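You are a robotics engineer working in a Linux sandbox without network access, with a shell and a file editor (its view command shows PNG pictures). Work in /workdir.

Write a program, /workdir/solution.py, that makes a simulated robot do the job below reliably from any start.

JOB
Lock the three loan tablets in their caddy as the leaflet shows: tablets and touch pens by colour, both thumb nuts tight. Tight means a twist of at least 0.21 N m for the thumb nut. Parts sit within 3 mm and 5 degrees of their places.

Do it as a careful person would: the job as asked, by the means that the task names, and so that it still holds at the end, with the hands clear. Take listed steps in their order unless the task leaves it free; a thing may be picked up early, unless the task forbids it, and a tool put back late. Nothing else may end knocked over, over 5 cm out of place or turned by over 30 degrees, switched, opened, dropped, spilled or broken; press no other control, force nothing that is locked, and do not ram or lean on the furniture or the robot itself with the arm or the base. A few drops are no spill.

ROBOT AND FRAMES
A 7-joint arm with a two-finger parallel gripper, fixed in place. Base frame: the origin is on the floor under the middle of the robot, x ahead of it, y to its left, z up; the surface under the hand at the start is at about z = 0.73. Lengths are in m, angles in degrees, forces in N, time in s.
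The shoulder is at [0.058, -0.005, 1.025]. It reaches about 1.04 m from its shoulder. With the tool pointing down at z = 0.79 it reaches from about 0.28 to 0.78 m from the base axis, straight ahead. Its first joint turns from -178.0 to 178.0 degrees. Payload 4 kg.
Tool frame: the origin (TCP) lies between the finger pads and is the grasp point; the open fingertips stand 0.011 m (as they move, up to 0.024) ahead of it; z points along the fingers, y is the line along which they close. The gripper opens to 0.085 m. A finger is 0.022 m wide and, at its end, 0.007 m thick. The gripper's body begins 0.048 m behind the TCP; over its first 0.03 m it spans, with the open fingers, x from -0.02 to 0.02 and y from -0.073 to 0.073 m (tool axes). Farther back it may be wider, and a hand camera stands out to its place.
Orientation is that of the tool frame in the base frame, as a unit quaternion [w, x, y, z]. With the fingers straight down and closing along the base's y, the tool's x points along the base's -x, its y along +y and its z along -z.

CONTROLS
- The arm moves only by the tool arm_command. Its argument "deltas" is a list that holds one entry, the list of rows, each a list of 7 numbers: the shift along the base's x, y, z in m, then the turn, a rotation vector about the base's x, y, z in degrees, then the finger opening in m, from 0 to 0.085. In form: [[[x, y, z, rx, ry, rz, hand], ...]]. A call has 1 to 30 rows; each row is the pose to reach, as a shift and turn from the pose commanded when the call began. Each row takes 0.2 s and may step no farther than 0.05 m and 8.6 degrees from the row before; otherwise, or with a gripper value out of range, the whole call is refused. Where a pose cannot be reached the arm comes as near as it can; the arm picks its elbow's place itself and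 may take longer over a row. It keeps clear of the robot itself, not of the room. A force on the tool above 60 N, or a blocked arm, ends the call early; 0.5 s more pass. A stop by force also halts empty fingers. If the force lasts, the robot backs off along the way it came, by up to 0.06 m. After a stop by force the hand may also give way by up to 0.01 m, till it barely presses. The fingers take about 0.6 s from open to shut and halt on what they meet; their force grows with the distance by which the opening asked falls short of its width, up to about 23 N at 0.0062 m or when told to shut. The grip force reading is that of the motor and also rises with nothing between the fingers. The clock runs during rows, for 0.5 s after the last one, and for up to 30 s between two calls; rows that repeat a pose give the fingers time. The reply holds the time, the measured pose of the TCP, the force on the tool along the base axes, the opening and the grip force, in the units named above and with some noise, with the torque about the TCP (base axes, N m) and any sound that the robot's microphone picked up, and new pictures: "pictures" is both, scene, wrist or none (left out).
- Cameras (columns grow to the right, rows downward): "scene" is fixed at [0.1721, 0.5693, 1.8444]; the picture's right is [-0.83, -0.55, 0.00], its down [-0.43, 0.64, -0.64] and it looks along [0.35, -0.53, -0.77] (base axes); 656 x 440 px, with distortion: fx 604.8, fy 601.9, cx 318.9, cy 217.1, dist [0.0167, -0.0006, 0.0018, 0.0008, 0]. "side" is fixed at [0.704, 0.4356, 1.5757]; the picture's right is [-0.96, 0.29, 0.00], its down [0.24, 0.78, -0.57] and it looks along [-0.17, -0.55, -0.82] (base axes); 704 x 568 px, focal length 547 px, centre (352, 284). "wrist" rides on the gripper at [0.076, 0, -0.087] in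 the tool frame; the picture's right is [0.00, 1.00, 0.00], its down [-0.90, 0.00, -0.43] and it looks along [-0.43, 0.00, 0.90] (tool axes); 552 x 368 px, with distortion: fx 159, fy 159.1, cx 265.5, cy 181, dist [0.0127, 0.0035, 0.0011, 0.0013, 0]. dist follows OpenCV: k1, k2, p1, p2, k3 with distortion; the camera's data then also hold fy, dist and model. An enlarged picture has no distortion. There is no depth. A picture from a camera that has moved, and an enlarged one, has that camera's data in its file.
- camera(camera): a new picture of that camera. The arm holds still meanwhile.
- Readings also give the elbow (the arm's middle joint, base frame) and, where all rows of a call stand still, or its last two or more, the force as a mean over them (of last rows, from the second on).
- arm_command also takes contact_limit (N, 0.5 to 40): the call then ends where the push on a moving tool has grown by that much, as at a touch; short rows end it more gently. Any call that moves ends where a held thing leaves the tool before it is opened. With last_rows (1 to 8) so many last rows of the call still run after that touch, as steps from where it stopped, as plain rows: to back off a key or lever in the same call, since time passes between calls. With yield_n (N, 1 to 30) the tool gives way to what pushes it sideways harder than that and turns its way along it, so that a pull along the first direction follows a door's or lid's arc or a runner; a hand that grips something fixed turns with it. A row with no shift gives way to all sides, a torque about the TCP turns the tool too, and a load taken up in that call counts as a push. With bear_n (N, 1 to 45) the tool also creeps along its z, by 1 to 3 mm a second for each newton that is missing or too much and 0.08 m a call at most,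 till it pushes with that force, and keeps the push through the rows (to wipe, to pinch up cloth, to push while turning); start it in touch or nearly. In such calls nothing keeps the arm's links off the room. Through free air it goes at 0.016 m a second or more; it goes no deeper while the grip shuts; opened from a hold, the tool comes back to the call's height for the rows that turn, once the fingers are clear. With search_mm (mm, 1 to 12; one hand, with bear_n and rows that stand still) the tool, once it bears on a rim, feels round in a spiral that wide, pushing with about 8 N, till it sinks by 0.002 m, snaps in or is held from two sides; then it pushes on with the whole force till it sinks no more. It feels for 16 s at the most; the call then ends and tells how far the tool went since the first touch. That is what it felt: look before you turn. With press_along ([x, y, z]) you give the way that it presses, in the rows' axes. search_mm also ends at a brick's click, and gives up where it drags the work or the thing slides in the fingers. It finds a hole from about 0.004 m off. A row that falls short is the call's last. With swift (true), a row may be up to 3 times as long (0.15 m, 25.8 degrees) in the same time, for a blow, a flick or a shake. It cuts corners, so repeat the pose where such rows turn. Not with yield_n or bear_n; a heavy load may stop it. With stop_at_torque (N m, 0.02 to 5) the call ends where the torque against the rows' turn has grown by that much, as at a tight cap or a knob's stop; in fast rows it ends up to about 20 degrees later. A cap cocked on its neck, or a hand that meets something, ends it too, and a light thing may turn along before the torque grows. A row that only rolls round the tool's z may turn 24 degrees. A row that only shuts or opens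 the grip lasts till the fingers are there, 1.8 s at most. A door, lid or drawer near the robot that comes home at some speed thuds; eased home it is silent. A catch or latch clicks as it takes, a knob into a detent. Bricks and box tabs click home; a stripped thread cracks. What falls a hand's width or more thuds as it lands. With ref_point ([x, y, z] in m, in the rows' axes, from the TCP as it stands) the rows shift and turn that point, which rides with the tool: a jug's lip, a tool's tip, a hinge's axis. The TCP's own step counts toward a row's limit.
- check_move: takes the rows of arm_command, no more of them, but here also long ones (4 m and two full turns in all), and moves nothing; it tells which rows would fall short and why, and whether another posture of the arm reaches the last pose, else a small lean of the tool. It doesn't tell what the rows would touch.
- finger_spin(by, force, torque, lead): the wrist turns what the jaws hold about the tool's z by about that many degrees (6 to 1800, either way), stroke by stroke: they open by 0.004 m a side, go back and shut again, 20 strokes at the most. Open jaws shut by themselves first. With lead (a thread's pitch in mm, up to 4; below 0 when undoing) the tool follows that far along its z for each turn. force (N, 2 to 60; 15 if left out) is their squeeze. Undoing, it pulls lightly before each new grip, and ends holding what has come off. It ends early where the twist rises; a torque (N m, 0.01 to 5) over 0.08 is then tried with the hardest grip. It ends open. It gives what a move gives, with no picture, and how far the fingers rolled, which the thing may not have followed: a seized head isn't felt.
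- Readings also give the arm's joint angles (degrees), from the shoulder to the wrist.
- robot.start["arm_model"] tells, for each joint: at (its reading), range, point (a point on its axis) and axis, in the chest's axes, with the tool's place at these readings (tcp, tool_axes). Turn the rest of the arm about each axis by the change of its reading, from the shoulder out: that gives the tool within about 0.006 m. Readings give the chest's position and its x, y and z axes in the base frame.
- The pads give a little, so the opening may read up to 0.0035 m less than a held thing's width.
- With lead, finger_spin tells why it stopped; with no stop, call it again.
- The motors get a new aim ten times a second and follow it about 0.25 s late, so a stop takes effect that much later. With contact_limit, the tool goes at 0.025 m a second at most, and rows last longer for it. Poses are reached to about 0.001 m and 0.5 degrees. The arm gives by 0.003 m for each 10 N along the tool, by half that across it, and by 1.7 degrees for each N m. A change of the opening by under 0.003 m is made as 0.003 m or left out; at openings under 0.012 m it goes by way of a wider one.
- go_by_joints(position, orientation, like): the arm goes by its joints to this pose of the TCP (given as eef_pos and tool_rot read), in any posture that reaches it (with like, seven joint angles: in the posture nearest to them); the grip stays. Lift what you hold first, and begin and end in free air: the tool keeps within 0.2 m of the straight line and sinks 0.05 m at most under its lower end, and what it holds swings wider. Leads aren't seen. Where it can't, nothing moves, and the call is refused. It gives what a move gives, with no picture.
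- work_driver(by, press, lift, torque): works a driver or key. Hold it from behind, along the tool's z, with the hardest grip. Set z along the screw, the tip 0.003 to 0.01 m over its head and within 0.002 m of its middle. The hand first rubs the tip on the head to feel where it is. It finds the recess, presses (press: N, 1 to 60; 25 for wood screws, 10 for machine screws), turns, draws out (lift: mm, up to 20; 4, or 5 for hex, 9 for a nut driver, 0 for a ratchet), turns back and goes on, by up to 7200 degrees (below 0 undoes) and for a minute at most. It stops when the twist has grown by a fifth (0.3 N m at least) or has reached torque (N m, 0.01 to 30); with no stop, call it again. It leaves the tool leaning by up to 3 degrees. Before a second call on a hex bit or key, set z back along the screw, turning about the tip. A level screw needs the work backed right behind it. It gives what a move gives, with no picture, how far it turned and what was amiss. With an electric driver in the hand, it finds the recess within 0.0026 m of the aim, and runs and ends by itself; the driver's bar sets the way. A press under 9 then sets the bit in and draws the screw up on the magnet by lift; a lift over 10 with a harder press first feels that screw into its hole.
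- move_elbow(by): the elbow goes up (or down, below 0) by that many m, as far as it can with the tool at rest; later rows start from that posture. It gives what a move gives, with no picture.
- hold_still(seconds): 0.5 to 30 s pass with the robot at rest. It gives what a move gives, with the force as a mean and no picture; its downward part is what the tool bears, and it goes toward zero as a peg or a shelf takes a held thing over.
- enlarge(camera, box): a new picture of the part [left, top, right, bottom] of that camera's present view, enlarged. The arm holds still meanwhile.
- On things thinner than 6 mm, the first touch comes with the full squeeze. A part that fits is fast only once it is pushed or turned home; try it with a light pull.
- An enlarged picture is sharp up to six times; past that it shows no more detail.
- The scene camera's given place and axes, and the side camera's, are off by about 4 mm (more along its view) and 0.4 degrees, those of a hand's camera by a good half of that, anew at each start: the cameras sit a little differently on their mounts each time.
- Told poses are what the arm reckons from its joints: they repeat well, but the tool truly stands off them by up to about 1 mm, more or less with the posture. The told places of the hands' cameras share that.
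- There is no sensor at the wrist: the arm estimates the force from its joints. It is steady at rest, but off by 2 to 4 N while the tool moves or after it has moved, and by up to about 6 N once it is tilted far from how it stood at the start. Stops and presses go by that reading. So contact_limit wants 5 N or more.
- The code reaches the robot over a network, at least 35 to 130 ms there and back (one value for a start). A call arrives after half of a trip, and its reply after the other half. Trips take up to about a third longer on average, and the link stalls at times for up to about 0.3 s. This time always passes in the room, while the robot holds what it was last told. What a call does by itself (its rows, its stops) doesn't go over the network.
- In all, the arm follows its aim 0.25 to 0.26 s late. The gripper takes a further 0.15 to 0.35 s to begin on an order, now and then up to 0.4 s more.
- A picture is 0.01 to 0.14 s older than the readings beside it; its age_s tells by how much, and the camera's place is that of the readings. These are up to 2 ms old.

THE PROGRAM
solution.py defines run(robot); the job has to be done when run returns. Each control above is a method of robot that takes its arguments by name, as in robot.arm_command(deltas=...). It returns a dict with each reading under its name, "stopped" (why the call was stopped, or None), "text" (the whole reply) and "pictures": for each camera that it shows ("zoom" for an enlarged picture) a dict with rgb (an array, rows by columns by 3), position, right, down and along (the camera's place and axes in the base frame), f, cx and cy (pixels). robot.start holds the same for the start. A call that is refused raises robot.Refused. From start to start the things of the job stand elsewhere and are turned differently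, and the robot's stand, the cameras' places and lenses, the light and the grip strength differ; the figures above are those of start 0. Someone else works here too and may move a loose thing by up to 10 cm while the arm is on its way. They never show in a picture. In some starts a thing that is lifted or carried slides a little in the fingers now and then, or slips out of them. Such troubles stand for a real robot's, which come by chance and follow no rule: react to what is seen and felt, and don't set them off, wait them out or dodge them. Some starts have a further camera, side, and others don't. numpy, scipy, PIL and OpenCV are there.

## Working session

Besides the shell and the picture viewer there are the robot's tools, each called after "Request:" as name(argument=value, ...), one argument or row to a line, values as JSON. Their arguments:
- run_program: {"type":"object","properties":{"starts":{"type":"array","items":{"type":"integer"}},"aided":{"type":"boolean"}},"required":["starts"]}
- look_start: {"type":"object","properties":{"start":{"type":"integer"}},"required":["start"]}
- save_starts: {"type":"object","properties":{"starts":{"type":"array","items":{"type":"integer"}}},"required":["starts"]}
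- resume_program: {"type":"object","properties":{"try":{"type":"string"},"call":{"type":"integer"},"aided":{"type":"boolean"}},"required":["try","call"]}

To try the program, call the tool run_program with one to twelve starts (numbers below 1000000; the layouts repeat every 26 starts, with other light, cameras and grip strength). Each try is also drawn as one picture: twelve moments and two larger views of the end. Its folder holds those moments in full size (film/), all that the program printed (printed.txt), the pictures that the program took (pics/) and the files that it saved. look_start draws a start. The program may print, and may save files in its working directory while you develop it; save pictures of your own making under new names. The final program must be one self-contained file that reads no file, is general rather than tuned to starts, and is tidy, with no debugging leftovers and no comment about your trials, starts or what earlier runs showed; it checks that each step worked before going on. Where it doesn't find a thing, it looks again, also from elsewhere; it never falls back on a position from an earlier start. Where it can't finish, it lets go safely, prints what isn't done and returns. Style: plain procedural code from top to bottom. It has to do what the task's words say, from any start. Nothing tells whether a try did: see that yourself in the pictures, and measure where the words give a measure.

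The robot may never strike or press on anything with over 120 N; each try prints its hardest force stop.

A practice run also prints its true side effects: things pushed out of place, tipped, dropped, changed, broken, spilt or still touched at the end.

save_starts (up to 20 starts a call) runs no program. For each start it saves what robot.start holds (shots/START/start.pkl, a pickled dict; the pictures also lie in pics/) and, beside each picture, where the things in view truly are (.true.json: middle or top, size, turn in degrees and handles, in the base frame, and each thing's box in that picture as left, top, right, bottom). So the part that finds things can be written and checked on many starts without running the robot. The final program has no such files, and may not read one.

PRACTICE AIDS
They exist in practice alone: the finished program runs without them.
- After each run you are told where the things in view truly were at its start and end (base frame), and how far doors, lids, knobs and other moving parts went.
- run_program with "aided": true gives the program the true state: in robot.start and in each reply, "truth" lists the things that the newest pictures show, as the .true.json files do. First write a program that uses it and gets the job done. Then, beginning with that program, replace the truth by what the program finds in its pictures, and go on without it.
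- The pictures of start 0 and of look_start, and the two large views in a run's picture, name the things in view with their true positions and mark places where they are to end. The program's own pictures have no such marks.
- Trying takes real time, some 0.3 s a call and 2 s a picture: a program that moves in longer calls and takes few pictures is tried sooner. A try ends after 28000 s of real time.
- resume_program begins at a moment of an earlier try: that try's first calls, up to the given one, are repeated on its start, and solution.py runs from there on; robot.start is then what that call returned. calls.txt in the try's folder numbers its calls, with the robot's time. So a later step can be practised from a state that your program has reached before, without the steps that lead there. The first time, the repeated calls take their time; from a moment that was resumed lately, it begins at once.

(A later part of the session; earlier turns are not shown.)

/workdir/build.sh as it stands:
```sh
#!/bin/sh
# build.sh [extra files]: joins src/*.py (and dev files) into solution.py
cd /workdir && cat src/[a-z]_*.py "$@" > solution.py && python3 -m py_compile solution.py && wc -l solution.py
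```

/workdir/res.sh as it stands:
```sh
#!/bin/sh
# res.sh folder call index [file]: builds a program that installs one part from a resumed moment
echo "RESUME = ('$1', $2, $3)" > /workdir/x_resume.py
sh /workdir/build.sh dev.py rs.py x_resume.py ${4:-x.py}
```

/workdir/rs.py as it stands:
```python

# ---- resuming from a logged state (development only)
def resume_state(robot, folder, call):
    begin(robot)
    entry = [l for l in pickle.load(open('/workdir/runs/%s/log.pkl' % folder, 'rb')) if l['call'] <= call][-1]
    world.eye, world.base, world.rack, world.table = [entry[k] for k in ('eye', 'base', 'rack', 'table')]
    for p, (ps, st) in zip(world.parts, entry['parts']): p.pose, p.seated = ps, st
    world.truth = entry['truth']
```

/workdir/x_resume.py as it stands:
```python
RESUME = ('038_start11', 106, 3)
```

```bash
cd /workdir && cat src/g_tumbled.py src/h_run.py dev.py
```

```text
# ------------------------------------------------------ parts that have fallen or lie out of reach

def table_top():
    return pose(), [-2, -2, 0], [2, 2, world.table]


def scoop_of(turn, tilt, depth, offset, lean):
    """A grip on the top edge of a fallen divider: the jaws come aslant, the lower pad under the edge.

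    As they shut and rise, the divider swings up on its bottom edge until it lies between the pads."""
    slant, deepest = np.radians(lean), depth + PAD * abs(np.sin(np.radians(tilt)))
    opening = max(DIVIDER.opening, (0.006 + deepest * np.sin(slant)) / np.cos(slant))
    edge, tool = pose(offset, 0, DIVIDER.size[2]), pose(z=-depth) @ tool_down(turn, tilt) @ pose(z=-FINGERTIP)
    taking = edge @ pose(0, DIVIDER.size[1] / 2, roll=lean) @ pose(0, 0.0012 - opening / 2) @ tool
    return Record(opening=round(opening, 3), lean=lean, deepest=deepest, taking=taking, hold=edge @ tool, seat=None)


def scoop_path(frame, grip, share):
    """The tool on its way in (share from -1 to 0) and on its way up (0 to 1)."""
    if share < 0:
        return shifted(frame @ grip.taking, -share * (grip.deepest + 0.006) * (frame @ pose(roll=grip.lean))[:3, 2])
    swing = apply(pose(roll=share * grip.lean), (0, 0, 0.075)) - (0, 0, 0.075)
    return raised(shifted(frame @ grip.taking, frame[:3, :3] @ swing * [0.8, 0.8, 1]), 0.004 * share)


def choose_scoop(part):
    """The best grip by which a fallen divider can be stood in the rack's outer slot, or None."""
    frame, slot = part.pose, world.rack @ pose(0, RACK_DIVIDERS[0], RACK_FLOOR)
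    solids, at_slot = near(surroundings(part), frame) + [table_top()], near(surroundings(part), slot)
    if clearance(apply(frame, [(0, 0.007, DIVIDER.size[2] - 0.002)]), solids) < 0.001:
        return None

    def cost(choice):
        _, tilt, depth, offset, lean = choice
        return 0.02 * abs(tilt) + 250 * (0.013 - depth) + 50 * abs(offset) + 0.01 * lean

    slope = np.degrees(np.arcsin(frame[2, 2]))
    leans = [lean for lean in (0, 20, 40, 50, 58) if 30 < slope + lean < 110]
    best = None
    for choice in sorted(product((0, 180), range(-32, 33, 8), (0.013, 0.009), np.arange(-4, 5) * 0.006, leans), key=cost):
        if best is not None and best.rating > 4 - cost(choice):
            break
        grip = scoop_of(*choice)
        tools = [scoop_path(frame, grip, share) for share in (0, -1, 0.5, 1)]
        if any(posture(tool) is None for tool in tools) or clearance(apply(tools[0], gripper_points(grip.opening)[::5]), solids) < 0.001:
            continue
        grip.ease = 1000 * clearance(np.vstack([apply(tool, gripper_points(grip.opening)) for tool in tools]), solids)
        if grip.ease > 1:
            starts = {turn: ease(DIVIDER, slot @ pose(yaw=turn), grip.hold, DRAW_OUT, at_slot) for turn in DIVIDER.turns}
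            grip.start, grip.slot, grip.choice = max(starts, key=starts.get), slot, choice
            grip.rating = min(grip.ease, 4) - cost(choice)
            if starts[grip.start] > 0.1 and (best is None or grip.rating > best.rating):
                best = grip
    return best


def scoop(part, grip):
    """Picks up a fallen divider."""
    frame = part.pose
    world.opening, world.grip = grip.opening, grip
    travel(scoop_path(frame, grip, -1))
    move(scoop_path(frame, grip, 0), 0.002, contact_limit=8)
    set_fingers(0.0)
    stopped = glide(lambda share: scoop_path(frame, grip, share), 0.003, bound=True)
    move(raised(world.aim, 0.015), 0.003)
    if stopped or not holding(DIVIDER):
        raise Setback("it did not come up between the fingers")
    world.held, world.hold, part.pose = part, grip.hold, grip.slot


def layer(part, inset, spacing, level):
    """Points all over the most level section of a part, short of its rim; level 0 is its middle and 1 its upper face."""
    size, up = np.array(part.kind.size), np.arange(3) == abs(part.pose[2, :3]).argmax()
    halves = np.maximum(size / 2 - inset, 0) * ~up
    grid = np.array(list(product(*[np.linspace(-half, half, int(2 * half / spacing + 1.99)) for half in halves])))
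    return apply(part.pose, grid + (0, 0, size[2] / 2) + level * up * np.sign(part.pose[2, :3]) * size / 2)


def slide_of(part, along, across, turn):
    """The motion of the room, as a function from 0 to 1, that slides a part along and across itself and turns it."""
    axis = part.pose[:3, np.argmax(part.kind.size)]
    level = pose(*middle_of(part.kind, part.pose), np.degrees(np.arctan2(axis[1], axis[0])))
    return lambda share: level @ pose(share * along, share * across, yaw=share * turn) @ inv(level)


def choose_press(part, slide, solids):
    """The pose in which the shut fingers press on a part to slide it, or None.

    They press far back, so that the part's front edge does not catch on a slot."""
    middle = middle_of(part.kind, part.pose)
    way = apply(slide(1), middle) - middle
    spots = [spot for spot in layer(part, 0.007, 0.015, 1)
             if all(ground(apply(slide(share), spot)) == ground(middle) for share in (0, 1))]

    def cost(choice):
        spot, turn, tilt = choice
        ahead, aside = (spot - middle) @ way, np.cross(spot - middle, way)[2]
        return (2 * ahead + abs(aside)) / (norm(way) + 0.001) + 0.0005 * abs(tilt) + 0.00003 * abs(turn)

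    for spot, turn, tilt in sorted(product(spots, range(-150, 151, 30), (0, 10, -10, 20, -20, 30)), key=cost):
        tool = pose(*spot) @ tool_down(bearing(spot) + turn, tilt) @ pose(PAD * np.sign(tilt), 0, -FINGERTIP)
        tools = [slide(share) @ tool for share in (0, 0.5, 1)]
        if all(posture(frame) is not None and clearance(apply(frame, gripper_points(0.0)), solids) > 0.0025 for frame in tools):
            return tool
    return None


def plan_grip(part):
    return choose_scoop(part) if part.kind is DIVIDER and not upright(part.pose) else choose_grip(part)


def make_room(part):
    """Slides a part by the shortest free way to where it can be gripped."""
    start, middle = part.pose, middle_of(part.kind, part.pose)
    solids, points = near(surroundings(part), start), layer(part, 0.003, 0.005, 0)
    steps = [(0, *values, *-np.array(values)) for values in ((0.02, 0.04, 0.06, 0.08, 0.11), (0.015, 0.03, 0.045, 0.06, 0.08), (15, 30, 45, 60, 90))]
    for motion in sorted(product(*steps), key=lambda motion: abs(motion[0]) + abs(motion[1]) + abs(motion[2]) / 700)[1:]:
        slide = slide_of(part, *motion)
        if any(ground(apply(slide(1), middle) + 0.012 * direction(angle)) != ground(middle) for angle in (0, 90, 180, 270)):
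            continue
        if any(clearance(apply(slide(share), points), solids) < 0.0008 for share in (1, 0.5, 0.25, 0.75, 0.12, 0.37, 0.62, 0.87)):
            continue
        part.pose = slide(1) @ start
        grip = plan_grip(part)
        part.pose = start
        tool = choose_press(part, slide, solids) if grip is not None and grip.ease > 2.5 else None
        if tool is not None:
            world.opening = 0.0
            travel(raised(tool, 0.015))
            glide(arc(world.aim, raised(tool, -0.004)), 0.002, bound=True)
            glide(lambda share: raised(slide(share) @ tool, -0.004), 0.003, bound=True, contact_limit=25)
            part.pose = world.tool @ inv(tool) @ start
            return move(raised(world.aim, 0.03), 0.005)
    raise Setback("there is no room or reach to grip it")


# ------------------------------------------------------------------------------------------ the job

def parts_of(kind):
    return [part for part in world.parts if part.kind is kind]


def name_of(part):
    return f"{part.colour} {part.kind.name}" if part.colour else part.kind.name


def is_done(part):
    """Whether a part sits upright in its seat, as it was last seen, and tight if it is a nut."""
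    if not part.seated or part.kind is NUT:
        return part.tight
    return norm((part.pose - world.base @ part.seat)[:2, 3]) < 0.0045


def recover(part):
    """Gets the hand free and clear after a setback.  A plate or pen that is still held stays in the hand."""
    send([world.aim] * 3)
    if world.held is not None and (part.seated or not holding(part.kind)):
        world.held, part.fell = None, world.tool[:3, 3]
    if world.held is None and world.opening < part.kind.opening:
        set_fingers(part.kind.opening)
    with suppress(Setback):
        move(raised(world.aim, np.clip(CLEAR - apply(world.aim, body())[:, 2].min(), 0, 0.05)), 0.005)
        move(lifted(world.aim, body()), 0.02)
    if world.held is not None and part.kind.name in LOOSE_PATCHES:
        put_back(part)
    if world.held is None:
        straighten_arm()


def locate_neighbours(part):
    """Finds the other loose parts that are not known yet, so that the hand can keep clear of them."""
    for other in world.parts:
        if other.kind.name in LOOSE_PATCHES and other.pose is None and other is not part:
            with suppress(Setback):
                locate(other)


def fit_in(part):
    """Takes a part, unless it is in the hand already, and puts it into its seat.

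    A fallen divider goes back into the rack first, and a part that cannot be gripped is only slid clear."""
    if world.held is None:
        grip = plan_grip(part)
        if grip is None and part.seated:
            raise Setback("there is no room or reach to grip it")
        if grip is None:
            return make_room(part)
        if grip.seat is None:
            scoop(part, grip)
        else:
            grasp(part, grip)
            if not part.seated:
                lift(part)
            elif part.kind is not NUT:
                lower(seat_of(part), 0.002)
    if world.grip.seat is None:
        return put_back(part)
    if not part.seated:
        insert(part)
    if part.kind is NUT:
        screw_down(part)
    let_go()


def install(part):
    """Sees to it that a part sits in its seat, whatever it takes from where the part is now."""
    trouble = None
    for tries_left in range(9, -1, -1):
        try:
            if trouble is not None:
                recover(part)
            trouble = None
            if world.held is None:
                if part.kind.name in LOOSE_PATCHES and not part.seated:
                    locate_neighbours(part)
                locate(part)
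                if is_done(part):
                    return
                if not upright(part.pose):
                    locate_neighbours(part)
            if tries_left:
                fit_in(part)
        except (Setback, world.robot.Refused) as setback:
            trouble = setback
            print(f"{name_of(part)}: {setback}")
    raise Setback(f"{name_of(part)}: {trouble or 'it does not stay in its place'}")


def list_parts():
    """The parts in the leaflet's order, each with its seat in the caddy's frame."""
    bar_height = POST_SHOULDER + SLEEVE.size[2]
    seats = [(DIVIDER, None, pose(0, row, -SLOT_DEPTH)) for row in DIVIDER_ROWS]
    seats += [(TABLET, colour, pose(0, row, -SLOT_DEPTH)) for colour, row in COLOUR_ROWS.items()]
    seats += [(PEN, colour, pose(PEN_HOLES, row, -SLOT_DEPTH)) for colour, row in COLOUR_ROWS.items()]
    seats += [(SLEEVE, None, pose(0, row, POST_SHOULDER)) for row in POST_ROWS]
    seats += [(BAR, None, pose(z=bar_height, yaw=90))]
    seats += [(NUT, None, pose(0, row, bar_height + BAR.size[2])) for row in POST_ROWS]
    return [Record(kind=kind, colour=colour, seat=seat, pose=None, fell=None, seated=False, tight=False, rise=THREAD * (kind is NUT))
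            for kind, colour, seat in seats]


def begin(robot):
    picture = robot.camera(camera="wrist")["pictures"]["wrist"]
    note(robot.start)
    world.robot, world.aim, world.opening = robot, world.tool, WIDE
    world.camera_bias = (told_camera(picture) @ inv(CAMERA_MOUNT) - world.tool)[:3, 3]
    world.lens, world.picture_size = lens_of(picture), np.shape(picture["rgb"])[1::-1]
    world.eye, world.table, world.views = CAMERA_MOUNT, TABLE, []
    world.rack = world.base = world.held = world.hold = world.grip = None
    world.parts = list_parts()


def prepare():
    """Finds the base and the rack and how the hand camera sits."""
    for attempt in range(3):
        try:
            straighten_arm()
            find_base()
            calibrate()
            return find_rack()
        except (Setback, world.robot.Refused) as setback:
            if attempt == 2:
                raise
            print(f"Looking again, as {setback}")


def stand_down():
    """Puts down what is still in the hand and takes the hand out of the way."""
    with suppress(Setback, world.robot.Refused):
        if world.held is not None:
            recover(world.held)
        if world.held is not None:
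            put_back(world.held)
    with suppress(Setback, world.robot.Refused):
        if world.held is not None:
            let_go()
        straighten_arm()


def run(robot):
    begin(robot)
    upright = parts_of(DIVIDER) + parts_of(TABLET) + parts_of(PEN)
    try:
        prepare()
        # The tablets are checked again before the bar goes over them, and the pens at the very end.
        for part in upright + parts_of(TABLET) + world.parts[len(upright):] + parts_of(PEN):
            install(part)
        print("Done: the tablets are locked in their caddy.")
    except (Setback, robot.Refused) as setback:
        stand_down()
        print(f"Stopped at {setback}.")
        print("Not done:", ", ".join(name_of(part) for part in world.parts if not is_done(part)))




# ---- development logging (not part of the final program)
import pickle, time, traceback
np.set_printoptions(precision=1, suppress=True, linewidth=200)
LOG = []
TRACK = 1
OUT = open('dev.txt', 'w')
def say(*a):
    OUT.write('%6.1f ' % getattr(world, 'clock', 0) + ' '.join(str(x) for x in a) + '\n'); OUT.flush()
def dif(a, b):
    d = inv(b) @ a; return np.r_[d[:3, 3] * 1000, np.degrees(np.arctan2(d[1, 0], d[0, 0]))]
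NAMES = {'divider': 'divider', 'tablet': 'loan tablet', 'touch pen': 'touch pen', 'sleeve': 'spacer sleeve', 'lock bar': 'lock bar', 'thumb nut': 'thumb nut'}
def true_off(kind, frame):
    c = apply(frame, (0, 0, kind.size[2] / 2))
    ts = [t for t in world.truth or [] if t['name'] == NAMES[kind.name]]
    world.off = np.zeros(4)
    if not ts: return ''
    t = min(ts, key=lambda t: norm(t['centre'] - c))
    world.off = np.r_[(t['centre'] - c) @ frame[:3, :3] * 1000, t['tilt'] - np.degrees(np.arccos(min(1, frame[2, 2])))]
    return 'TRUE %s tilt %s' % ((t['centre'] - c) @ frame[:3, :3] * 1000, t['tilt'])
class Spy:
    def __init__(self, robot): self.robot, self.start, self.Refused, self.n = robot, robot.start, robot.Refused, 0
    def __getattr__(self, name):
        def call(**kw):
            r = getattr(self.robot, name)(**kw); self.n += 1
            if 'clock' in r: world.clock = r['clock']; world.reply = r
            if r.get('truth') and name in ('enlarge', 'camera'): world.truth = r['truth']
            if 'heard' in r.get('text', ''): say('   SOUND #%d' % self.n, [l for l in r['text'].split('\n') if 'heard' in l])
            if TRACK and r.get('truth') and getattr(world, 'held', None) is not None and not world.held.seated and name == 'arm_command':
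                c = r
                world.truth = c['truth']; note(r)
                text = true_off(world.held.kind, world.tool @ inv(world.hold)); now = world.off
                if TRACK > 1 or norm(now - getattr(world, 'was', 0 * now)) > 1.9:
                    say('      SLID #%d' % self.n, world.held.kind.name, [f.name for f in traceback.extract_stack() if f.name not in ('outer', 'call', 'send', 'glide')][-3:], 'z %.0f' % (1000 * world.tool[2, 3]), text, r['ft_force'], r['finger_gap'])
                    world.was = now
            if getattr(world, 'held', None) is None: world.was = np.zeros(4)
            if name == 'enlarge': world.pic = r['pictures']['zoom']
            if r.get('stopped') or 'search_mm' in kw:
                say('   #%d' % self.n, name, [l for l in r['text'].split('\n') if not l.startswith(('clock', 'eef', 'tool_rot', 'ft_', 'finger_', 'joint', 'elbow', 'chest', 'truth'))][:4])
            return r
        return call
def spy(name, after=None, before=None):
    inner = globals()[name]
    def outer(*a, **k):
        if before: before(*a, **k)
        t = time.process_time()
        r = inner(*a, **k)
        world.took = time.process_time() - t
        if after: after(r, *a, **k)
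        return r
    globals()[name] = outer
def _view(v, box):
    v.n = len(LOG); v.rgb = world.pic['rgb']
    stack = [f.name for f in traceback.extract_stack() if f.name not in ('outer', '_view', 'take_view', 'base_view', 'run', '<genexpr>', '<module>')]
    LOG.append(dict(tag='/'.join(stack[-2:]), rgb=world.pic['rgb'], lens=v.lens, tool=v.tool, eye=world.eye.copy(), gap=world.gap, truth=world.truth, call=world.robot.n, fits=[],
                    base=None if world.base is None else world.base.copy(), rack=world.rack, table=world.table, hold=world.hold, held=None if world.held is None else [p is world.held for p in world.parts].index(True),
                    parts=[(p.pose, p.seated) for p in world.parts]))
spy('enlarged_view', _view)
def _fit(r, view, outline, frame, spread, solids=(), reach=0):
    LOG[view.n]['fits'].append((r.share, outline.astype(np.float32), r.pose, None if r.edges is None else (r.edges.pixels.astype(np.float32), misfit(r.edges, r.pose).astype(np.float32))))
    LOG[view.n]['fits'] = sorted(LOG[view.n]['fits'], key=lambda f: -f[0])[:4]
spy('fit', _fit)
spy('fit_base', lambda r, view, base, *a: say('   v%d base' % view.n, dif(r.pose, base), '%.2f' % r.share) if len(a) == 1 else None)
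def _part(r, view, part, frame, solids, *a):
    kind = part.kind
    if solids: say('   v%d' % view.n, kind.name, dif(r.pose, frame), '%.2f' % r.share, true_off(kind, r.pose))
spy('fit_part', _part)
def _cal(r):
    e = inv(CAMERA_MOUNT) @ world.eye; f = norm(e[:3, 2])
    say('calibrated', e[:3, 3] * 1000, np.round(Rotation.from_matrix(e[:3, :3] / [1, 1, f]).as_rotvec(degrees=True), 2).tolist(), 'f %.2f%% table %.1f' % (100 * f - 100, 1000 * (world.table - TABLE)), 'cpu %.1f' % world.took)
spy('calibrate', _cal)
spy('find_base', lambda r: say('base', world.base[:3, 3] * 1000, round(heading(world.base), 1), 'cpu %.1f' % world.took))
spy('find_rack', lambda r: say('rack', world.rack[:3, 3] * 1000, round(heading(world.rack), 1), 'cpu %.1f' % world.took))
spy('spot_rack', lambda r, view: say('   v%d spot rack' % view.n, r is not None))
spy('spot_base', lambda r, view: say('   v%d spot base %.2f' % (view.n, r.share)))
spy('spot_loose', lambda r, view, part: say('   v%d spot' % view.n, part.kind.name, [(round(float(f.share), 2), (f.pose[:2, 3] * 1000).astype(int).tolist()) for f in r[:4]]))
spy('choose_grip', lambda g, part: None)
spy('scoop', before=lambda part, g: say('  SCOOP', g.choice, g.opening, g.start, 'ease %.1f' % g.ease))
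spy('grasp', before=lambda part, g: say('  grip', g.choice, g.start, g.seat, 'ease %.1f' % g.ease))
spy('choose_press', lambda r, part, slide, solids: say('  PRESS', None if r is None else ((inv(world.rack) @ r)[:3, 3] * 1000, round(heading(r) - heading(world.rack)), np.round(57.3 * r[2, 0])), 'to', apply(inv(world.rack) @ slide(1), middle_of(part.kind, part.pose)) * 1000, round(heading(slide(1)))))
spy('make_room', lambda r, part: say('  SLID TO', apply(inv(world.rack), middle_of(part.kind, part.pose)) * 1000, 'cpu %.1f' % world.took))
spy('fit_stray', lambda r, part, views, frame, *a: say('   v%d stray' % views[0].n, part.kind.name, apply(inv(world.rack), middle_of(part.kind, r.pose)) * 1000, 'axis', (inv(world.rack) @ r.pose)[:3, 2] * 57.3, '%.2f %.2f' % (r.share, r.support), true_off(part.kind, r.pose)) if a else None)
spy('spot_stray', lambda r, part, views: say('   v%d spot stray' % views[0].n, [((apply(inv(world.rack), middle_of(part.kind, f.pose)) * 1000).astype(int).tolist(), round(float(f.support), 2)) for f in r[:3]], 'cpu %.1f' % world.took))
spy('install', before=lambda part: say('INSTALL', part.kind.name, part.colour, part.seat[:2, 3] * 1000, 'call', world.robot.n))
spy('grasp', lambda r, part, g: say('  taken gap', world.gap, 'hold', (world.hold - world.grip.hold)[:3, 3] * 1000, 'F', world.reply['finger_force'], 'call', world.robot.n))
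spy('lower', lambda r, frame, step: say('   lowered, left %.1f' % (1000 * r), (inv(frame) @ world.tool @ inv(world.hold))[:2, 3] * 1000, 'F', world.reply['ft_force'], 'call', world.robot.n))
def _base(r, *a):
    if world.held is not None: say('   held', true_off(world.held.kind, world.tool @ inv(world.hold)), 'q', world.joints)
spy('track_base', _base)
spy('slot_in', lambda r, kind, seat: say('  slot_in', r, 'left %.1f' % (1000 * height_over(seat))))
spy('wiggle_down', lambda r, start, depth, *a: say('   wiggled, left %.1f' % (1000 * (world.tool[2, 3] - carry_to(start)[2, 3] + depth)), r, world.reply['ft_force']))
spy('square_up', lambda r, part: say('  SQUARED', (world.hold - world.grip.hold)[:3, 3] * 1000, true_off(part.kind, world.tool @ inv(world.hold))))
spy('pads_slip', lambda r, seat, *a: say('  SLIP', r))
def nut_truth(seat):
    T = world.reply.get('truth')
    if not T: return ''
    n = [t for t in T if t['name'] == 'thumb nut' and norm(t['centre'] - seat[:3, 3]) < 0.03]; b = [t for t in T if t['name'] == 'caddy base']
    return 'nut %s base %s' % ([(t['yaw'], t['centre'][2]) for t in n], [(t['centre'][:2], t['yaw']) for t in b])
spy('stroke_of', lambda r, part: say('  stroke', r))
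spy('turn_round', lambda r, seat, angle, height, **k: say('   turned to %.0f h %.1f' % (angle_round(seat, angle), 1000 * height), 'FIRED' if r else '-', round(float(k.get('stop_at_torque', 0)), 2), world.reply['ft_force'], world.gap, nut_truth(seat), 'q', np.round(world.joints).astype(int).tolist()) if world.opening == 0 else say('   back to %.0f' % angle_round(seat, angle), (inv(seat) @ world.tool @ inv(world.hold))[:3, 3] * 1000, world.reply['ft_force'], nut_truth(seat), 'q', np.round(world.joints).astype(int).tolist(), world.reply['elbow']))
def stroke_end(): return getattr(world, 'ends', (0, 999))[1]
spy('stroke_of', lambda r, part: setattr(world, 'ends', r))
_move = move
def move(target, *a, **k):
    try: return _move(target, *a, **k)
    except Setback as e:
        say('   MOVE FAILED', e, 'off', (world.tool - target)[:3, 3] * 1000, turn_between(target, world.tool), 'q', world.joints, 'wanted', posture(target), 'F', world.reply['ft_force'], 'at', target[:3, 3] * 1000); raise
def _letgo():
    world.last = world.held
    world.truth = world.reply.get('truth')
    if world.held.seated: say('   before release', true_off(world.held.kind, world.base @ world.held.seat))
def _letgone(r):
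    world.truth = world.reply.get('truth')
    if world.last.seated: say('   after release', true_off(world.last.kind, world.base @ world.last.seat))
spy('let_go', _letgone, _letgo)
spy('put_back', before=lambda part: say('  PUT BACK'))
_print = print
def print(*a): say('PRINT', *a); _print(*a)
_run = run
def run(robot):
    world.truth = robot.start.get('truth')
    try: _run(Spy(robot))
    except Exception: print(traceback.format_exc()[-900:])
    say('END'); pickle.dump(LOG, open('log.pkl', 'wb'))
```

```bash
cd /workdir && ls runs | tail -30 && cat runs/039_start73/printed.txt && grep -n "INSTALL\|PRINT" runs/039_start73/dev.txt | tail -8 && for s in 1 2 4 5 6 7 8 9 11 12 13; do echo s$s; grep DROP runs/038_start$s/printed.txt; done; cat xdrop.py
```

```text
038_start11
038_start12
038_start13
038_start2
038_start4
038_start5
038_start6
038_start7
038_start8
038_start9
039_start52
039_start53
039_start54
039_start55
039_start58
039_start59
039_start66
039_start68
039_start70
039_start73
039_start74
039_start77
040_start13
041_start13
042_start13
043_start11
044_start11
045_start11
046_start11
047_start11
pink touch pen: the arm was stopped on its way (stopped in row 20: the held thing left the tool; the commanded pose is now the measured one)
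pink touch pen: it was not found
pink touch pen: it was not found
pink touch pen: it was not found
pink touch pen: it was not found
pink touch pen: it was not found
pink touch pen: it was not found
pink touch pen: it was not found
Stopped at pink touch pen: it was not found.
Not done: pink touch pen, teal touch pen, yellow touch pen, sleeve, sleeve, lock bar, thumb nut, thumb nut
168: 579.9 PRINT pink touch pen: it was not found
188: 605.6 PRINT pink touch pen: it was not found
208: 631.6 PRINT pink touch pen: it was not found
228: 657.6 PRINT pink touch pen: it was not found
248: 683.7 PRINT pink touch pen: it was not found
268: 710.0 PRINT pink touch pen: it was not found
269: 714.4 PRINT Stopped at pink touch pen: it was not found.
270: 714.4 PRINT Not done: pink touch pen, teal touch pen, yellow touch pen, sleeve, sleeve, lock bar, thumb nut, thumb nut
s1
DROP divider 1 h 186 views 16 home [  0. 118.] at [-11.9 136.1  29.8] yaw 140 tilt 90
DROP teal touch pen 8 h 37 views 22 home [104.8 204. ] at [105.9 207.4  58.8] yaw 11 tilt 6
DROP sleeve 10 h 34 views 38 home [-208.5  114.6] at [-208.9  113.7   17.8] yaw -120 tilt 0
DROP thumb nut 13 h 34 views 44 home [-265.9 -205. ] at [-290.2 -172.5    6.8] yaw -76 tilt 180
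s2
DROP pink tablet 4 h 37 views 30 home [ 0.  32.4] at [-3.1 32.3 72.5] yaw -0 tilt 0
DROP teal touch pen 8 h 127 views 36 home [104.6 203.8] at [ 99.3 199.   60.5] yaw -4 tilt 9
DROP sleeve 10 h 190 views 51 home [-40.7 197.7] at [-18.7 190.4   7.5] yaw -26 tilt 90
DROP thumb nut 13 h 42 views 57 home [-172.7 -162.9] at [-174.7 -163.2    6.5] yaw -65 tilt 0
s4
DROP divider 2 h 51 views 20 home [-0.1 91.6] at [  3.9 114.2  29.9] yaw 57 tilt 90
DROP pink touch pen 7 h 36 views 26 home [ 63.7 205. ] at [ 59.3 202.6  58.9] yaw -11 tilt 7
DROP sleeve 10 h 191 views 36 home [ -54.4 -129.4] at [ -54.6 -128.1   17.9] yaw 131 tilt 0
DROP thumb nut 13 h 35 views 42 home [-154.4 -137.9] at [-169.7 -105.9    6.9] yaw -7 tilt 0
s5
DROP yellow tablet 6 h 35 views 52 home [-0.  -0.3] at [ 0.  -1.4 73.3] yaw -0 tilt 0
DROP yellow touch pen 9 h 38 views 58 home [ 25.4 203.7] at [ 27.3 205.6  59.3] yaw -11 tilt 3
DROP sleeve 10 h 113 views 69 home [-236.6    9.8] at [-235.9    8.9   18.3] yaw -143 tilt 0
s6
DROP divider 1 h 186 views 17 home [ -0.3 118.9] at [-24.3 143.5  29.8] yaw -169 tilt 90
DROP pink touch pen 7 h 42 views 23 home [ 64.7 204.1] at [ 64.8 203.4  58.8] yaw -11 tilt 0
DROP thumb nut 13 h 64 views 44 home [-188.   -60.9] at [-187.7  -61.2    6.8] yaw 86 tilt 0
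s7
DROP pink tablet 4 h 35 views 34 home [ 0.  32.5] at [-1.4 31.2 73. ] yaw -0 tilt 0
DROP yellow touch pen 9 h 179 views 40 home [ 24.9 204.1] at [ 25.6 199.5  59. ] yaw 79 tilt 6
DROP sleeve 10 h 34 views 50 home [-138.8  -33. ] at [-137.9  -33.    18. ] yaw 78 tilt 0
DROP thumb nut 13 h 36 views 56 home [-154.3 -115.7] at [-153.5 -115.1    7. ] yaw -120 tilt 0
s8
DROP divider 0 h 35 views 10 home [  0.3 145.8] at [ -0.3 161.1  38.7] yaw -0 tilt 76
DROP pink touch pen 7 h 127 views 16 home [ 64.7 215.8] at [ 60.7 288.1   6.7] yaw -92 tilt 90
DROP sleeve 10 h 182 views 26 home [-105.9  195.2] at [-107.3  194.2   17.7] yaw -112 tilt 0
s9
DROP divider 2 h 187 views 20 home [-0.2 92.3] at [-43.4 113.   30.1] yaw -88 tilt 90
DROP teal touch pen 8 h 35 views 26 home [104.5 204.6] at [105.6 208.9  59.1] yaw -7 tilt 5
DROP sleeve 10 h 34 views 38 home [-46.3 173.1] at [-46.4 173.   18.1] yaw -127 tilt 0
DROP thumb nut 13 h 37 views 44 home [-191.4 -177.9] at [-189.7 -129.9    7.1] yaw 72 tilt 180
s11
DROP divider 3 h 35 views 25 home [ 0.3 64.8] at [-0.7 89.  29.2] yaw -180 tilt 90
DROP yellow touch pen 9 h 186 views 31 home [ 24.6 204.1] at [ 25.1 202.1  58.2] yaw -34 tilt 3
DROP thumb nut 13 h 52 views 51 home [  68.4 -157.3] at [  77.8 -119.8    6.2] yaw 48 tilt 180
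s12
DROP teal tablet 5 h 35 views 35 home [ -0.  -32.6] at [  1.6 -32.6  72.4] yaw 0 tilt 0
DROP pink touch pen 7 h 94 views 41 home [ 64.8 204.1] at [ 57.5 197.4  62.4] yaw -11 tilt 13
DROP sleeve 10 h 188 views 57 home [ 118.8 -154.5] at [ 116.6 -155.6   17.4] yaw -38 tilt 0
s13
DROP divider 1 h 187 views 15 home [  0.1 118.2] at [  2.7 139.4  29.8] yaw -177 tilt 90
DROP yellow touch pen 9 h 37 views 21 home [ 24.5 204. ] at [ 22.6 205.4  58.8] yaw -13 tilt 3
DROP sleeve 10 h 37 views 32 home [-50.3 200.3] at [-47.4 199.3  17.8] yaw 139 tilt 0
DROP thumb nut 13 h 80 views 38 home [-125.6  -90.4] at [ 155.  -115.4   14.8] yaw 88 tilt 90
def stray_views(point):
    for dx, dy in ((0, 0), (0, 0.17), (0, -0.17), (-0.17, 0)):
        look_at(point + world.rack[:3, :3] @ [dx, dy, 0], height=1.08)
        yield take_view(corners(pose(*point[:2], world.table), (0.36, 0.36, 0.1)), 0.0)
def drop(part, when):
    inner = send; state = Record(t=0.0)
    def send2(poses, **options):
        rows = [[*(frame - world.aim)[:3, 3], *turn_between(world.aim, frame), part.kind.size[1] + 0.004 if state.t + 0.2 * k > when else 0.0] for k, frame in enumerate(poses)]
        state.t += 0.2 * len(rows) + 0.6
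        if rows[-1][-1] > 0 and not hasattr(state, 'z'): state.z = [f[2, 3] for f, r in zip(poses, rows) if r[-1] > 0][0]
        reply = note(world.robot.arm_command(deltas=[np.array(rows).tolist()], **options))
        world.aim = world.tool if reply['stopped'] else blend(poses[-1], world.tool, 0.5)
        return reply['stopped']
    locate(part); grasp(part); z0 = world.tool[2, 3]
    globals()['send'] = send2
    try:
        lift(part); send2([world.aim] * 10)
    except Setback as e: pass
    globals()['send'] = inner
    world.held = None; set_fingers(part.kind.opening); move(lifted(raised(world.aim, 0.03), body()))
    say('DROPPED call', world.robot.n)
    home = part.pose; part.pose = None; first = len(LOG)
    list(stray_views(home[:3, 3]))
    T = [t for l in LOG[first:] for t in l['truth'] if t['name'] == NAMES[part.kind.name]]
    known = [apply(place_of(p), (0, 0, p.kind.size[2] / 2)) for p in parts_of(part.kind) if place_of(p) is not None]
    T = [t for t in T if all(norm(t['centre'] - k) > 0.006 for k in known)]
    t = min(T, key=lambda t: norm(t['centre'] - home[:3, 3])) if T else None
    print('DROP', name_of(part), [p is part for p in world.parts].index(True), 'h %.0f' % (1000 * (state.z - z0)), 'views', first, 'home', (inv(world.rack) @ home)[:2, 3] * 1000,
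          *(('at', apply(inv(world.rack), t['centre']) * 1000, 'yaw %.0f' % wrap(t['yaw'] - heading(world.rack) + 90), 'tilt', t['tilt']) if t else ()))
def _run(robot):
    begin(robot); prepare()
    rng = np.random.default_rng(int(abs(np.sum(robot.start['pictures']['wrist']['rgb'][::7, ::7].astype(int)))))
    k = rng.integers(7)
    order = parts_of(DIVIDER) + parts_of(TABLET)
    for part in order[:k]: install(part)
    drop(order[k], rng.uniform(2.0, 6.5))
    for part in (parts_of(PEN)[rng.integers(3)], parts_of(SLEEVE)[0], parts_of(NUT)[0]):
        try:
            if part.kind is SLEEVE: locate_neighbours(part)
            drop(part, rng.uniform(2.0, 6.5))
        except Setback as e:
            print(name_of(part), e); world.held = None; recover(part)
```

```bash
cd /workdir && sh res.sh 039_start73 212 7
```

```text
1937 solution.py
```

Request:
resume_program(
  try="039_start73",
  call=212,
  aided=true,
)

```text
start 73: the program ran to its end; ended at 687 s after 61 calls; force stops 0; side effects: none; picture: runs/048_start73/film.png
truly, at the start (base frame, m): caddy base middle [0.58, -0.17, 0.815], turned -91.0 degrees; loan tablet middle [0.605, 0.133, 0.803], turned -90.0 degrees; loan tablet middle [0.605, 0.165, 0.803], turned -90.0 degrees; loan tablet middle [0.605, 0.198, 0.803], turned -90.0 degrees; divider middle [0.605, 0.23, 0.776], turned -90.0 degrees; divider middle [0.605, 0.257, 0.776], turned -90.0 degrees; divider middle [0.605, 0.284, 0.776], turned -90.0 degrees; divider middle [0.605, 0.311, 0.776], turned -90.0 degrees; touch pen middle [0.63, 0.37, 0.789], turned -90.0 degrees; touch pen middle [0.67, 0.37, 0.789], turned -90.0 degrees; touch pen middle [0.71, 0.37, 0.789], turned -90.0 degrees; lock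 bar middle [0.608, 0.035, 0.736], turned -1.0 degrees; spacer sleeve middle [0.559, 0.394, 0.748], turned -142.0 degrees; spacer sleeve middle [0.435, 0.211, 0.748], turned 100.0 degrees; thumb nut middle [0.412, 0.114, 0.737], turned 48.0 degrees; thumb nut middle [0.514, -0.026, 0.737], turned -72.0 degrees
truly, at the end (base frame, m): caddy base middle [0.58, -0.17, 0.815], turned -91.0 degrees; loan tablet middle [0.594, -0.17, 0.805], turned -91.0 degrees; loan tablet middle [0.593, -0.211, 0.805], turned -91.0 degrees; loan tablet middle [0.595, -0.131, 0.805], turned -91.0 degrees; divider middle [0.594, -0.151, 0.778], turned -91.0 degrees; divider middle [0.593, -0.191, 0.778], turned -91.0 degrees; divider middle [0.595, -0.111, 0.778], turned -91.0 degrees; divider middle [0.592, -0.23, 0.778], turned -91.0 degrees; touch pen middle [0.63, 0.37, 0.789], turned -90.0 degrees; touch pen middle [0.467, -0.127, 0.791], turned -42.0 degrees; touch pen middle [0.71, 0.37, 0.789], turned -90.0 degrees; lock bar middle [0.608, 0.035, 0.736], turned -1.0 degrees; spacer sleeve middle [0.559, 0.394, 0.748], turned -142.0 degrees; spacer sleeve middle [0.435, 0.211, 0.748], turned 100.0 degrees; thumb nut middle [0.412, 0.114, 0.737], turned 48.0 degrees; thumb nut middle [0.514, -0.026, 0.737], turned -72.0 degrees
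installed 61
```

```bash
cd /workdir && cut -c1-220 runs/048_start73/dev.txt
```

```text
   0.0 INSTALL touch pen pink [-128.   40.] call 1
 544.3    v0 stray touch pen [ 65.  205.   -6.2] axis [-0.4 -1.  57.3] 0.41 0.21 TRUE [39.3  0.  64.8] tilt 0
 553.2    v4 base [ 0.1  0.  -0.5  0. ] 0.99
 553.2    v5 touch pen [-2.   2.8  0.   0. ] 0.00 TRUE [141.6 100.8 -56.1] tilt 90
 553.2    v5 touch pen [0.6 1.7 0.  0. ] 0.05 TRUE [132.1 101.9 -56.1] tilt 90
 553.2    v5 touch pen [-1.4  0.5  0.   0. ] 0.00 TRUE [136.1  98.2 -56.1] tilt 90
 553.2    v5 touch pen [-1.8  3.5  0.   0. ] 0.05 TRUE [141.5  93.1 -56.1] tilt 90
 553.2    v5 touch pen [0. 0. 0. 0.] 0.00 TRUE [144.6  98.6 -56.1] tilt 90
 553.2    v5 touch pen [ 0.1 -0.2  0.   0. ] 0.05 TRUE [146.6 103.8 -56.1] tilt 90
 553.2    v5 touch pen [-0.  0.  0.  0.] 0.00 TRUE [144.6 108.5 -56.1] tilt 90
 553.2    v5 touch pen [-0.  0.  0.  0.] 0.00 TRUE [139.7 110.6 -56.1] tilt 90
 553.2    v5 touch pen [0. 0. 0. 0.] 0.00 TRUE [134.7 108.5 -56.1] tilt 90
 570.0    v6 spot stray [([4, -192, 2], 0.4), ([4, -192, 2], 0.4), ([4, -192, 2], 0.39)] cpu 11.6
 594.3    v10 stray touch pen [   3.5 -192.4    4.4] axis [57.3 -2.3  0.1] 0.82 0.78 TRUE [-0.6 -0.6 -0.3] tilt 90
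 599.1    v14 spot sleeve [(0.84, [435, 210]), (0.81, [558, 391]), (0.34, [556, 374]), (0.33, [419, 392])]
 606.6    v15 sleeve [0.1 0.9 0.  0. ] 0.91 TRUE [-1.  -0.6 -0.1] tilt 0
 606.6    v14 spot sleeve [(0.81, [558, 391]), (0.64, [605, -300]), (0.34, [556, 374]), (0.33, [419, 392])]
 613.5    v16 sleeve [1.1 2.3 0.  0. ] 0.96 TRUE [-0.1 -0.1 -0.1] tilt 0
 613.5    v14 spot lock bar [(0.93, [606, 35]), (0.9, [606, 35])]
 619.9    v17 lock bar [-1.1  0.2  0.  -0. ] 0.91 TRUE [-0.1  0.1 -0.1] tilt 0
 619.9    v14 spot thumb nut [(0.9, [514, -25]), (0.98, [412, 113]), (0.5, [655, 443]), (0.35, [740, -270])]
 623.7    v18 thumb nut [ 0.3 -0.4  0.   0. ] 1.00 TRUE [-0.8 -0.1 -0.1] tilt 0
 623.7    v14 spot thumb nut [(0.98, [412, 113]), (0.5, [655, 443]), (0.35, [740, -270])]
 627.4    v19 thumb nut [-0.3  0.2  0.   0. ] 1.00 TRUE [-0.4  0.4 -0.1] tilt 0
 627.4   grip (np.float64(65.0), 0.036000000000000004, np.float64(-0.005445067537861562), 0) 0 270 ease 3.1
 643.7   taken gap 0.009 hold [-0.2  0.   0.5] F 37.9 call 46
 660.6    v20 base [-0.8  0.6  0.4  0. ] 0.84
 660.6    held TRUE [0.6 0.5 0.6] tilt 0 q [63.4, 76.2, 71.8, 107.6, -6.8, 46.7, -96.0]
 665.5    lowered, left 0.6 [-0.6 -0.4] F [1.6, 0.1, 1.1] call 53
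 672.1    wiggled, left -0.5 True [0.6, -1.7, 1.9]
 674.9    lowered, left -0.4 [0.2 0.2] F [1.6, -1.0, 2.4] call 55
 674.9    before release TRUE [-0.1 -0.4 -0.1] tilt 0
 680.8    after release TRUE [-0.1 -0.4 -0.1] tilt 0
 686.7    v21 base [ 0.8 -0.5 -0.4 -0. ] 0.98
 686.7    v22 touch pen [-0.1 -0.   0.   0. ] 1.00 TRUE [-0.8  0.2 -0.1] tilt 0
 686.7 PRINT installed 61
 686.7 END
```

View /workdir/runs/048_start73/film.png

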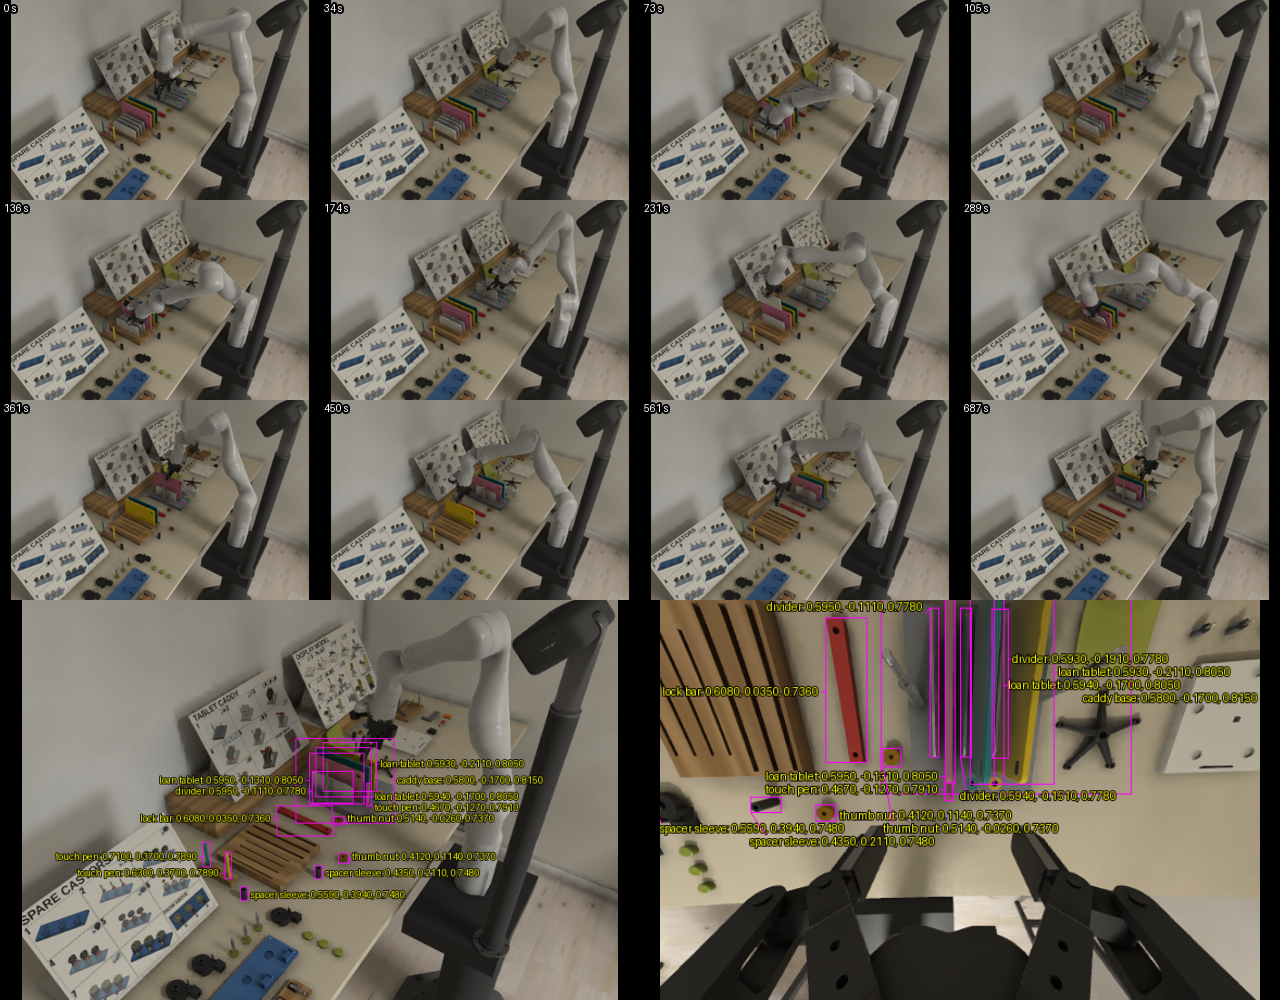

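```bash
cd /workdir && sh res.sh 038_start2 192 10
```

```text
1937 solution.py
```

Request:
resume_program(
  try="038_start2",
  call=192,
  aided=true,
)

```text
start 2: the program ran to its end; ended at 744 s after 89 calls; force stops 0; side effects: none; picture: runs/049_start2/film.png
truly, at the start (base frame, m): caddy base middle [0.606, -0.114, 0.815], turned -88.0 degrees; loan tablet middle [0.605, 0.183, 0.803], turned -90.0 degrees; loan tablet middle [0.605, 0.215, 0.803], turned -90.0 degrees; loan tablet middle [0.605, 0.248, 0.803], turned -90.0 degrees; divider middle [0.605, 0.28, 0.776], turned -90.0 degrees; divider middle [0.605, 0.307, 0.776], turned -90.0 degrees; divider middle [0.605, 0.334, 0.776], turned -90.0 degrees; divider middle [0.605, 0.361, 0.776], turned -90.0 degrees; touch pen middle [0.63, 0.42, 0.789], turned -90.0 degrees; touch pen middle [0.67, 0.42, 0.789], turned -90.0 degrees; touch pen middle [0.71, 0.42, 0.789], turned -90.0 degrees; lock bar middle [0.659, 0.066, 0.736], turned 172.0 degrees; spacer sleeve middle [0.565, 0.413, 0.748], turned -84.0 degrees; spacer sleeve middle [0.463, 0.388, 0.748], turned 166.0 degrees; thumb nut middle [0.302, 0.068, 0.737], turned 4.0 degrees; thumb nut middle [0.433, 0.052, 0.737], turned -160.0 degrees
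truly, at the end (base frame, m): caddy base middle [0.606, -0.114, 0.815], turned -88.0 degrees; loan tablet middle [0.605, 0.183, 0.803], turned -90.0 degrees; loan tablet middle [0.605, 0.215, 0.803], turned -90.0 degrees; loan tablet middle [0.603, 0.248, 0.803], turned -90.0 degrees; divider middle [0.619, -0.094, 0.778], turned -88.0 degrees; divider middle [0.621, -0.134, 0.778], turned -88.0 degrees; divider middle [0.617, -0.054, 0.778], turned -88.0 degrees; divider middle [0.622, -0.174, 0.778], turned -88.0 degrees; touch pen middle [0.63, 0.42, 0.789], turned -90.0 degrees; touch pen middle [0.67, 0.42, 0.789], turned -90.0 degrees; touch pen middle [0.705, 0.415, 0.791], turned -94.0 degrees; lock bar middle [0.659, 0.066, 0.736], turned 172.0 degrees; spacer sleeve middle [0.624, -0.201, 0.858], turned 100.0 degrees; spacer sleeve middle [0.463, 0.388, 0.748], turned 166.0 degrees; thumb nut middle [0.302, 0.068, 0.737], turned 4.0 degrees; thumb nut middle [0.433, 0.052, 0.737], turned -160.0 degrees
installed 89
```

```bash
cd /workdir; grep -v " 0\.[0-4][0-9] TRUE" runs/049_start2/dev.txt | cut -c1-220 | tail -60
```

```text
   0.0 INSTALL sleeve None [  0. -88.] call 1
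 459.6    v0 spot sleeve [(0.28, [593, 403]), (0.25, [578, 410]), (0.33, [468, 448]), (0.0, [464, 298])]
 470.1    v1 base [-0.7  0.1 -0.1  0. ] 0.99
 480.2    v3 spot sleeve [(0.33, [396, 423]), (0.32, [605, 401]), (0.28, [421, 422]), (0.26, [360, 526])]
 486.1    v4 spot sleeve [(0.38, [392, 423]), (0.33, [305, 610]), (0.33, [457, 620]), (0.3, [598, 394])]
 492.2    v5 spot sleeve [(0.3, [494, 675]), (0.3, [374, 638]), (0.29, [429, 459]), (0.29, [392, 425])]
 502.0    v6 spot sleeve [(0.35, [558, -312]), (0.32, [464, 373]), (0.31, [617, 384]), (0.3, [494, -273])]
 509.0    v7 spot sleeve [(0.53, [308, -91]), (0.26, [198, 263]), (0.25, [414, 453]), (0.26, [285, 588])]
 519.7    v8 spot sleeve [(0.35, [588, -326]), (0.3, [509, -310]), (0.29, [518, -226]), (0.29, [756, -261])]
 526.3    v9 spot sleeve [(0.36, [460, 374]), (0.31, [186, -110]), (0.54, [153, 251]), (0.27, [394, 401])]
 536.6    v10 spot sleeve [(0.44, [599, -324]), (0.26, [466, -302]), (0.24, [536, -281]), (0.19, [556, -231])]
 554.6    v11 spot sleeve [(0.41, [576, 411]), (0.4, [482, 747]), (0.36, [420, 456]), (0.35, [413, 421])]
 561.9    v12 spot sleeve [(0.38, [647, 390]), (0.34, [613, 389]), (0.3, [708, 390]), (0.29, [580, 397])]
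 573.7    v13 spot sleeve [(0.57, [310, 96]), (0.34, [582, -327]), (0.26, [545, -273]), (0.25, [480, -296])]
 592.1    v14 spot sleeve [(0.38, [485, 683]), (0.38, [591, 413]), (0.38, [469, 649]), (0.37, [284, 599])]
 606.2    v15 spot sleeve [(0.38, [779, -294]), (0.33, [1106, 10]), (0.29, [569, -263]), (0.27, [763, 36])]
 611.9    v16 spot sleeve [(0.35, [759, -181]), (0.32, [606, -262]), (0.32, [545, -315]), (0.31, [759, -250])]
 617.2    v17 spot sleeve [(0.46, [600, -326]), (0.0, [460, -273]), (0.0, [586, -273])]
 644.9    v18 spot stray [([-18, 191, 7], 0.81), ([-18, 191, 7], 0.81), ([-18, 191, 7], 0.81)] cpu 11.9
 669.3    v22 stray sleeve [-19.1 190.7   7.9] axis [-51.4  25.3  -1.2] 0.75 0.75 TRUE [ 0.5  0.1 -0.5] tilt 90
 669.3   grip (np.float64(-65.0), 0.03, np.float64(0.0009450675378615624), 0) 180 210 ease 3.7
 684.8   taken gap 0.0168 hold [0.4 0.  0.6] F 21.6 call 70
 688.2       SLID #71 sleeve ['install', 'fit_in', 'lift'] z 790 TRUE [-0.3 -0.3 -0.3] tilt 89 [-1.1, -0.3, -1.6] 0.0168
 696.6       SLID #73 sleeve ['travel', 'move', 'move'] z 964 TRUE [-0.2  0.7 -0.1] tilt 135 [0.2, -0.5, -2.7] 0.0168
 701.4       SLID #74 sleeve ['travel', 'move', 'move'] z 980 TRUE [-0.2  0.7  0.5] tilt 179 [-0.6, 0.4, -3.3] 0.0168
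 703.0    v26 base [ 0.5 -1.1 -1.3  0. ] 0.95
 703.0    held TRUE [-0.2 -0.2  0.1] tilt 179 q [-29.4, 47.0, 31.5, 101.0, -92.7, 85.1, -38.7]
 707.8    lowered, left 0.6 [-0.1  0.3] F [0.3, 0.2, -2.5] call 78
 714.3    wiggled, left 0.0 True [-1.3, -0.9, -2.2]
 716.8    #80 arm_command ["stopped in row 9: the force on the tool changed by as much as was asked; the commanded pose now lies on the row's line, as far along as the tool got"]
 716.8    lowered, left 47.2 [0.7 0.3] F [-1.2, -0.5, -1.9] call 80
 723.3    wiggled, left 0.3 True [-1.2, -1.9, -1.5]
 728.9    lowered, left 0.2 [0.5 0.1] F [-3.4, -1.6, -0.2] call 82
 728.9    before release TRUE [0.5 0.1 0.5] tilt 179
 734.7    after release TRUE [ 0.5  0.1 -0.5] tilt 180
 743.9    v27 base [ 0.2  0.3 -0.1 -0. ] 0.98
 743.9    v28 sleeve [0.4 0.1 0.  0. ] 1.00 TRUE [-0.  -0.3 -0.5] tilt 180
 743.9 PRINT installed 89
 743.9 END
```

```bash
cd /workdir && sh res.sh 038_start9 152 13
```

```text
1937 solution.py
```

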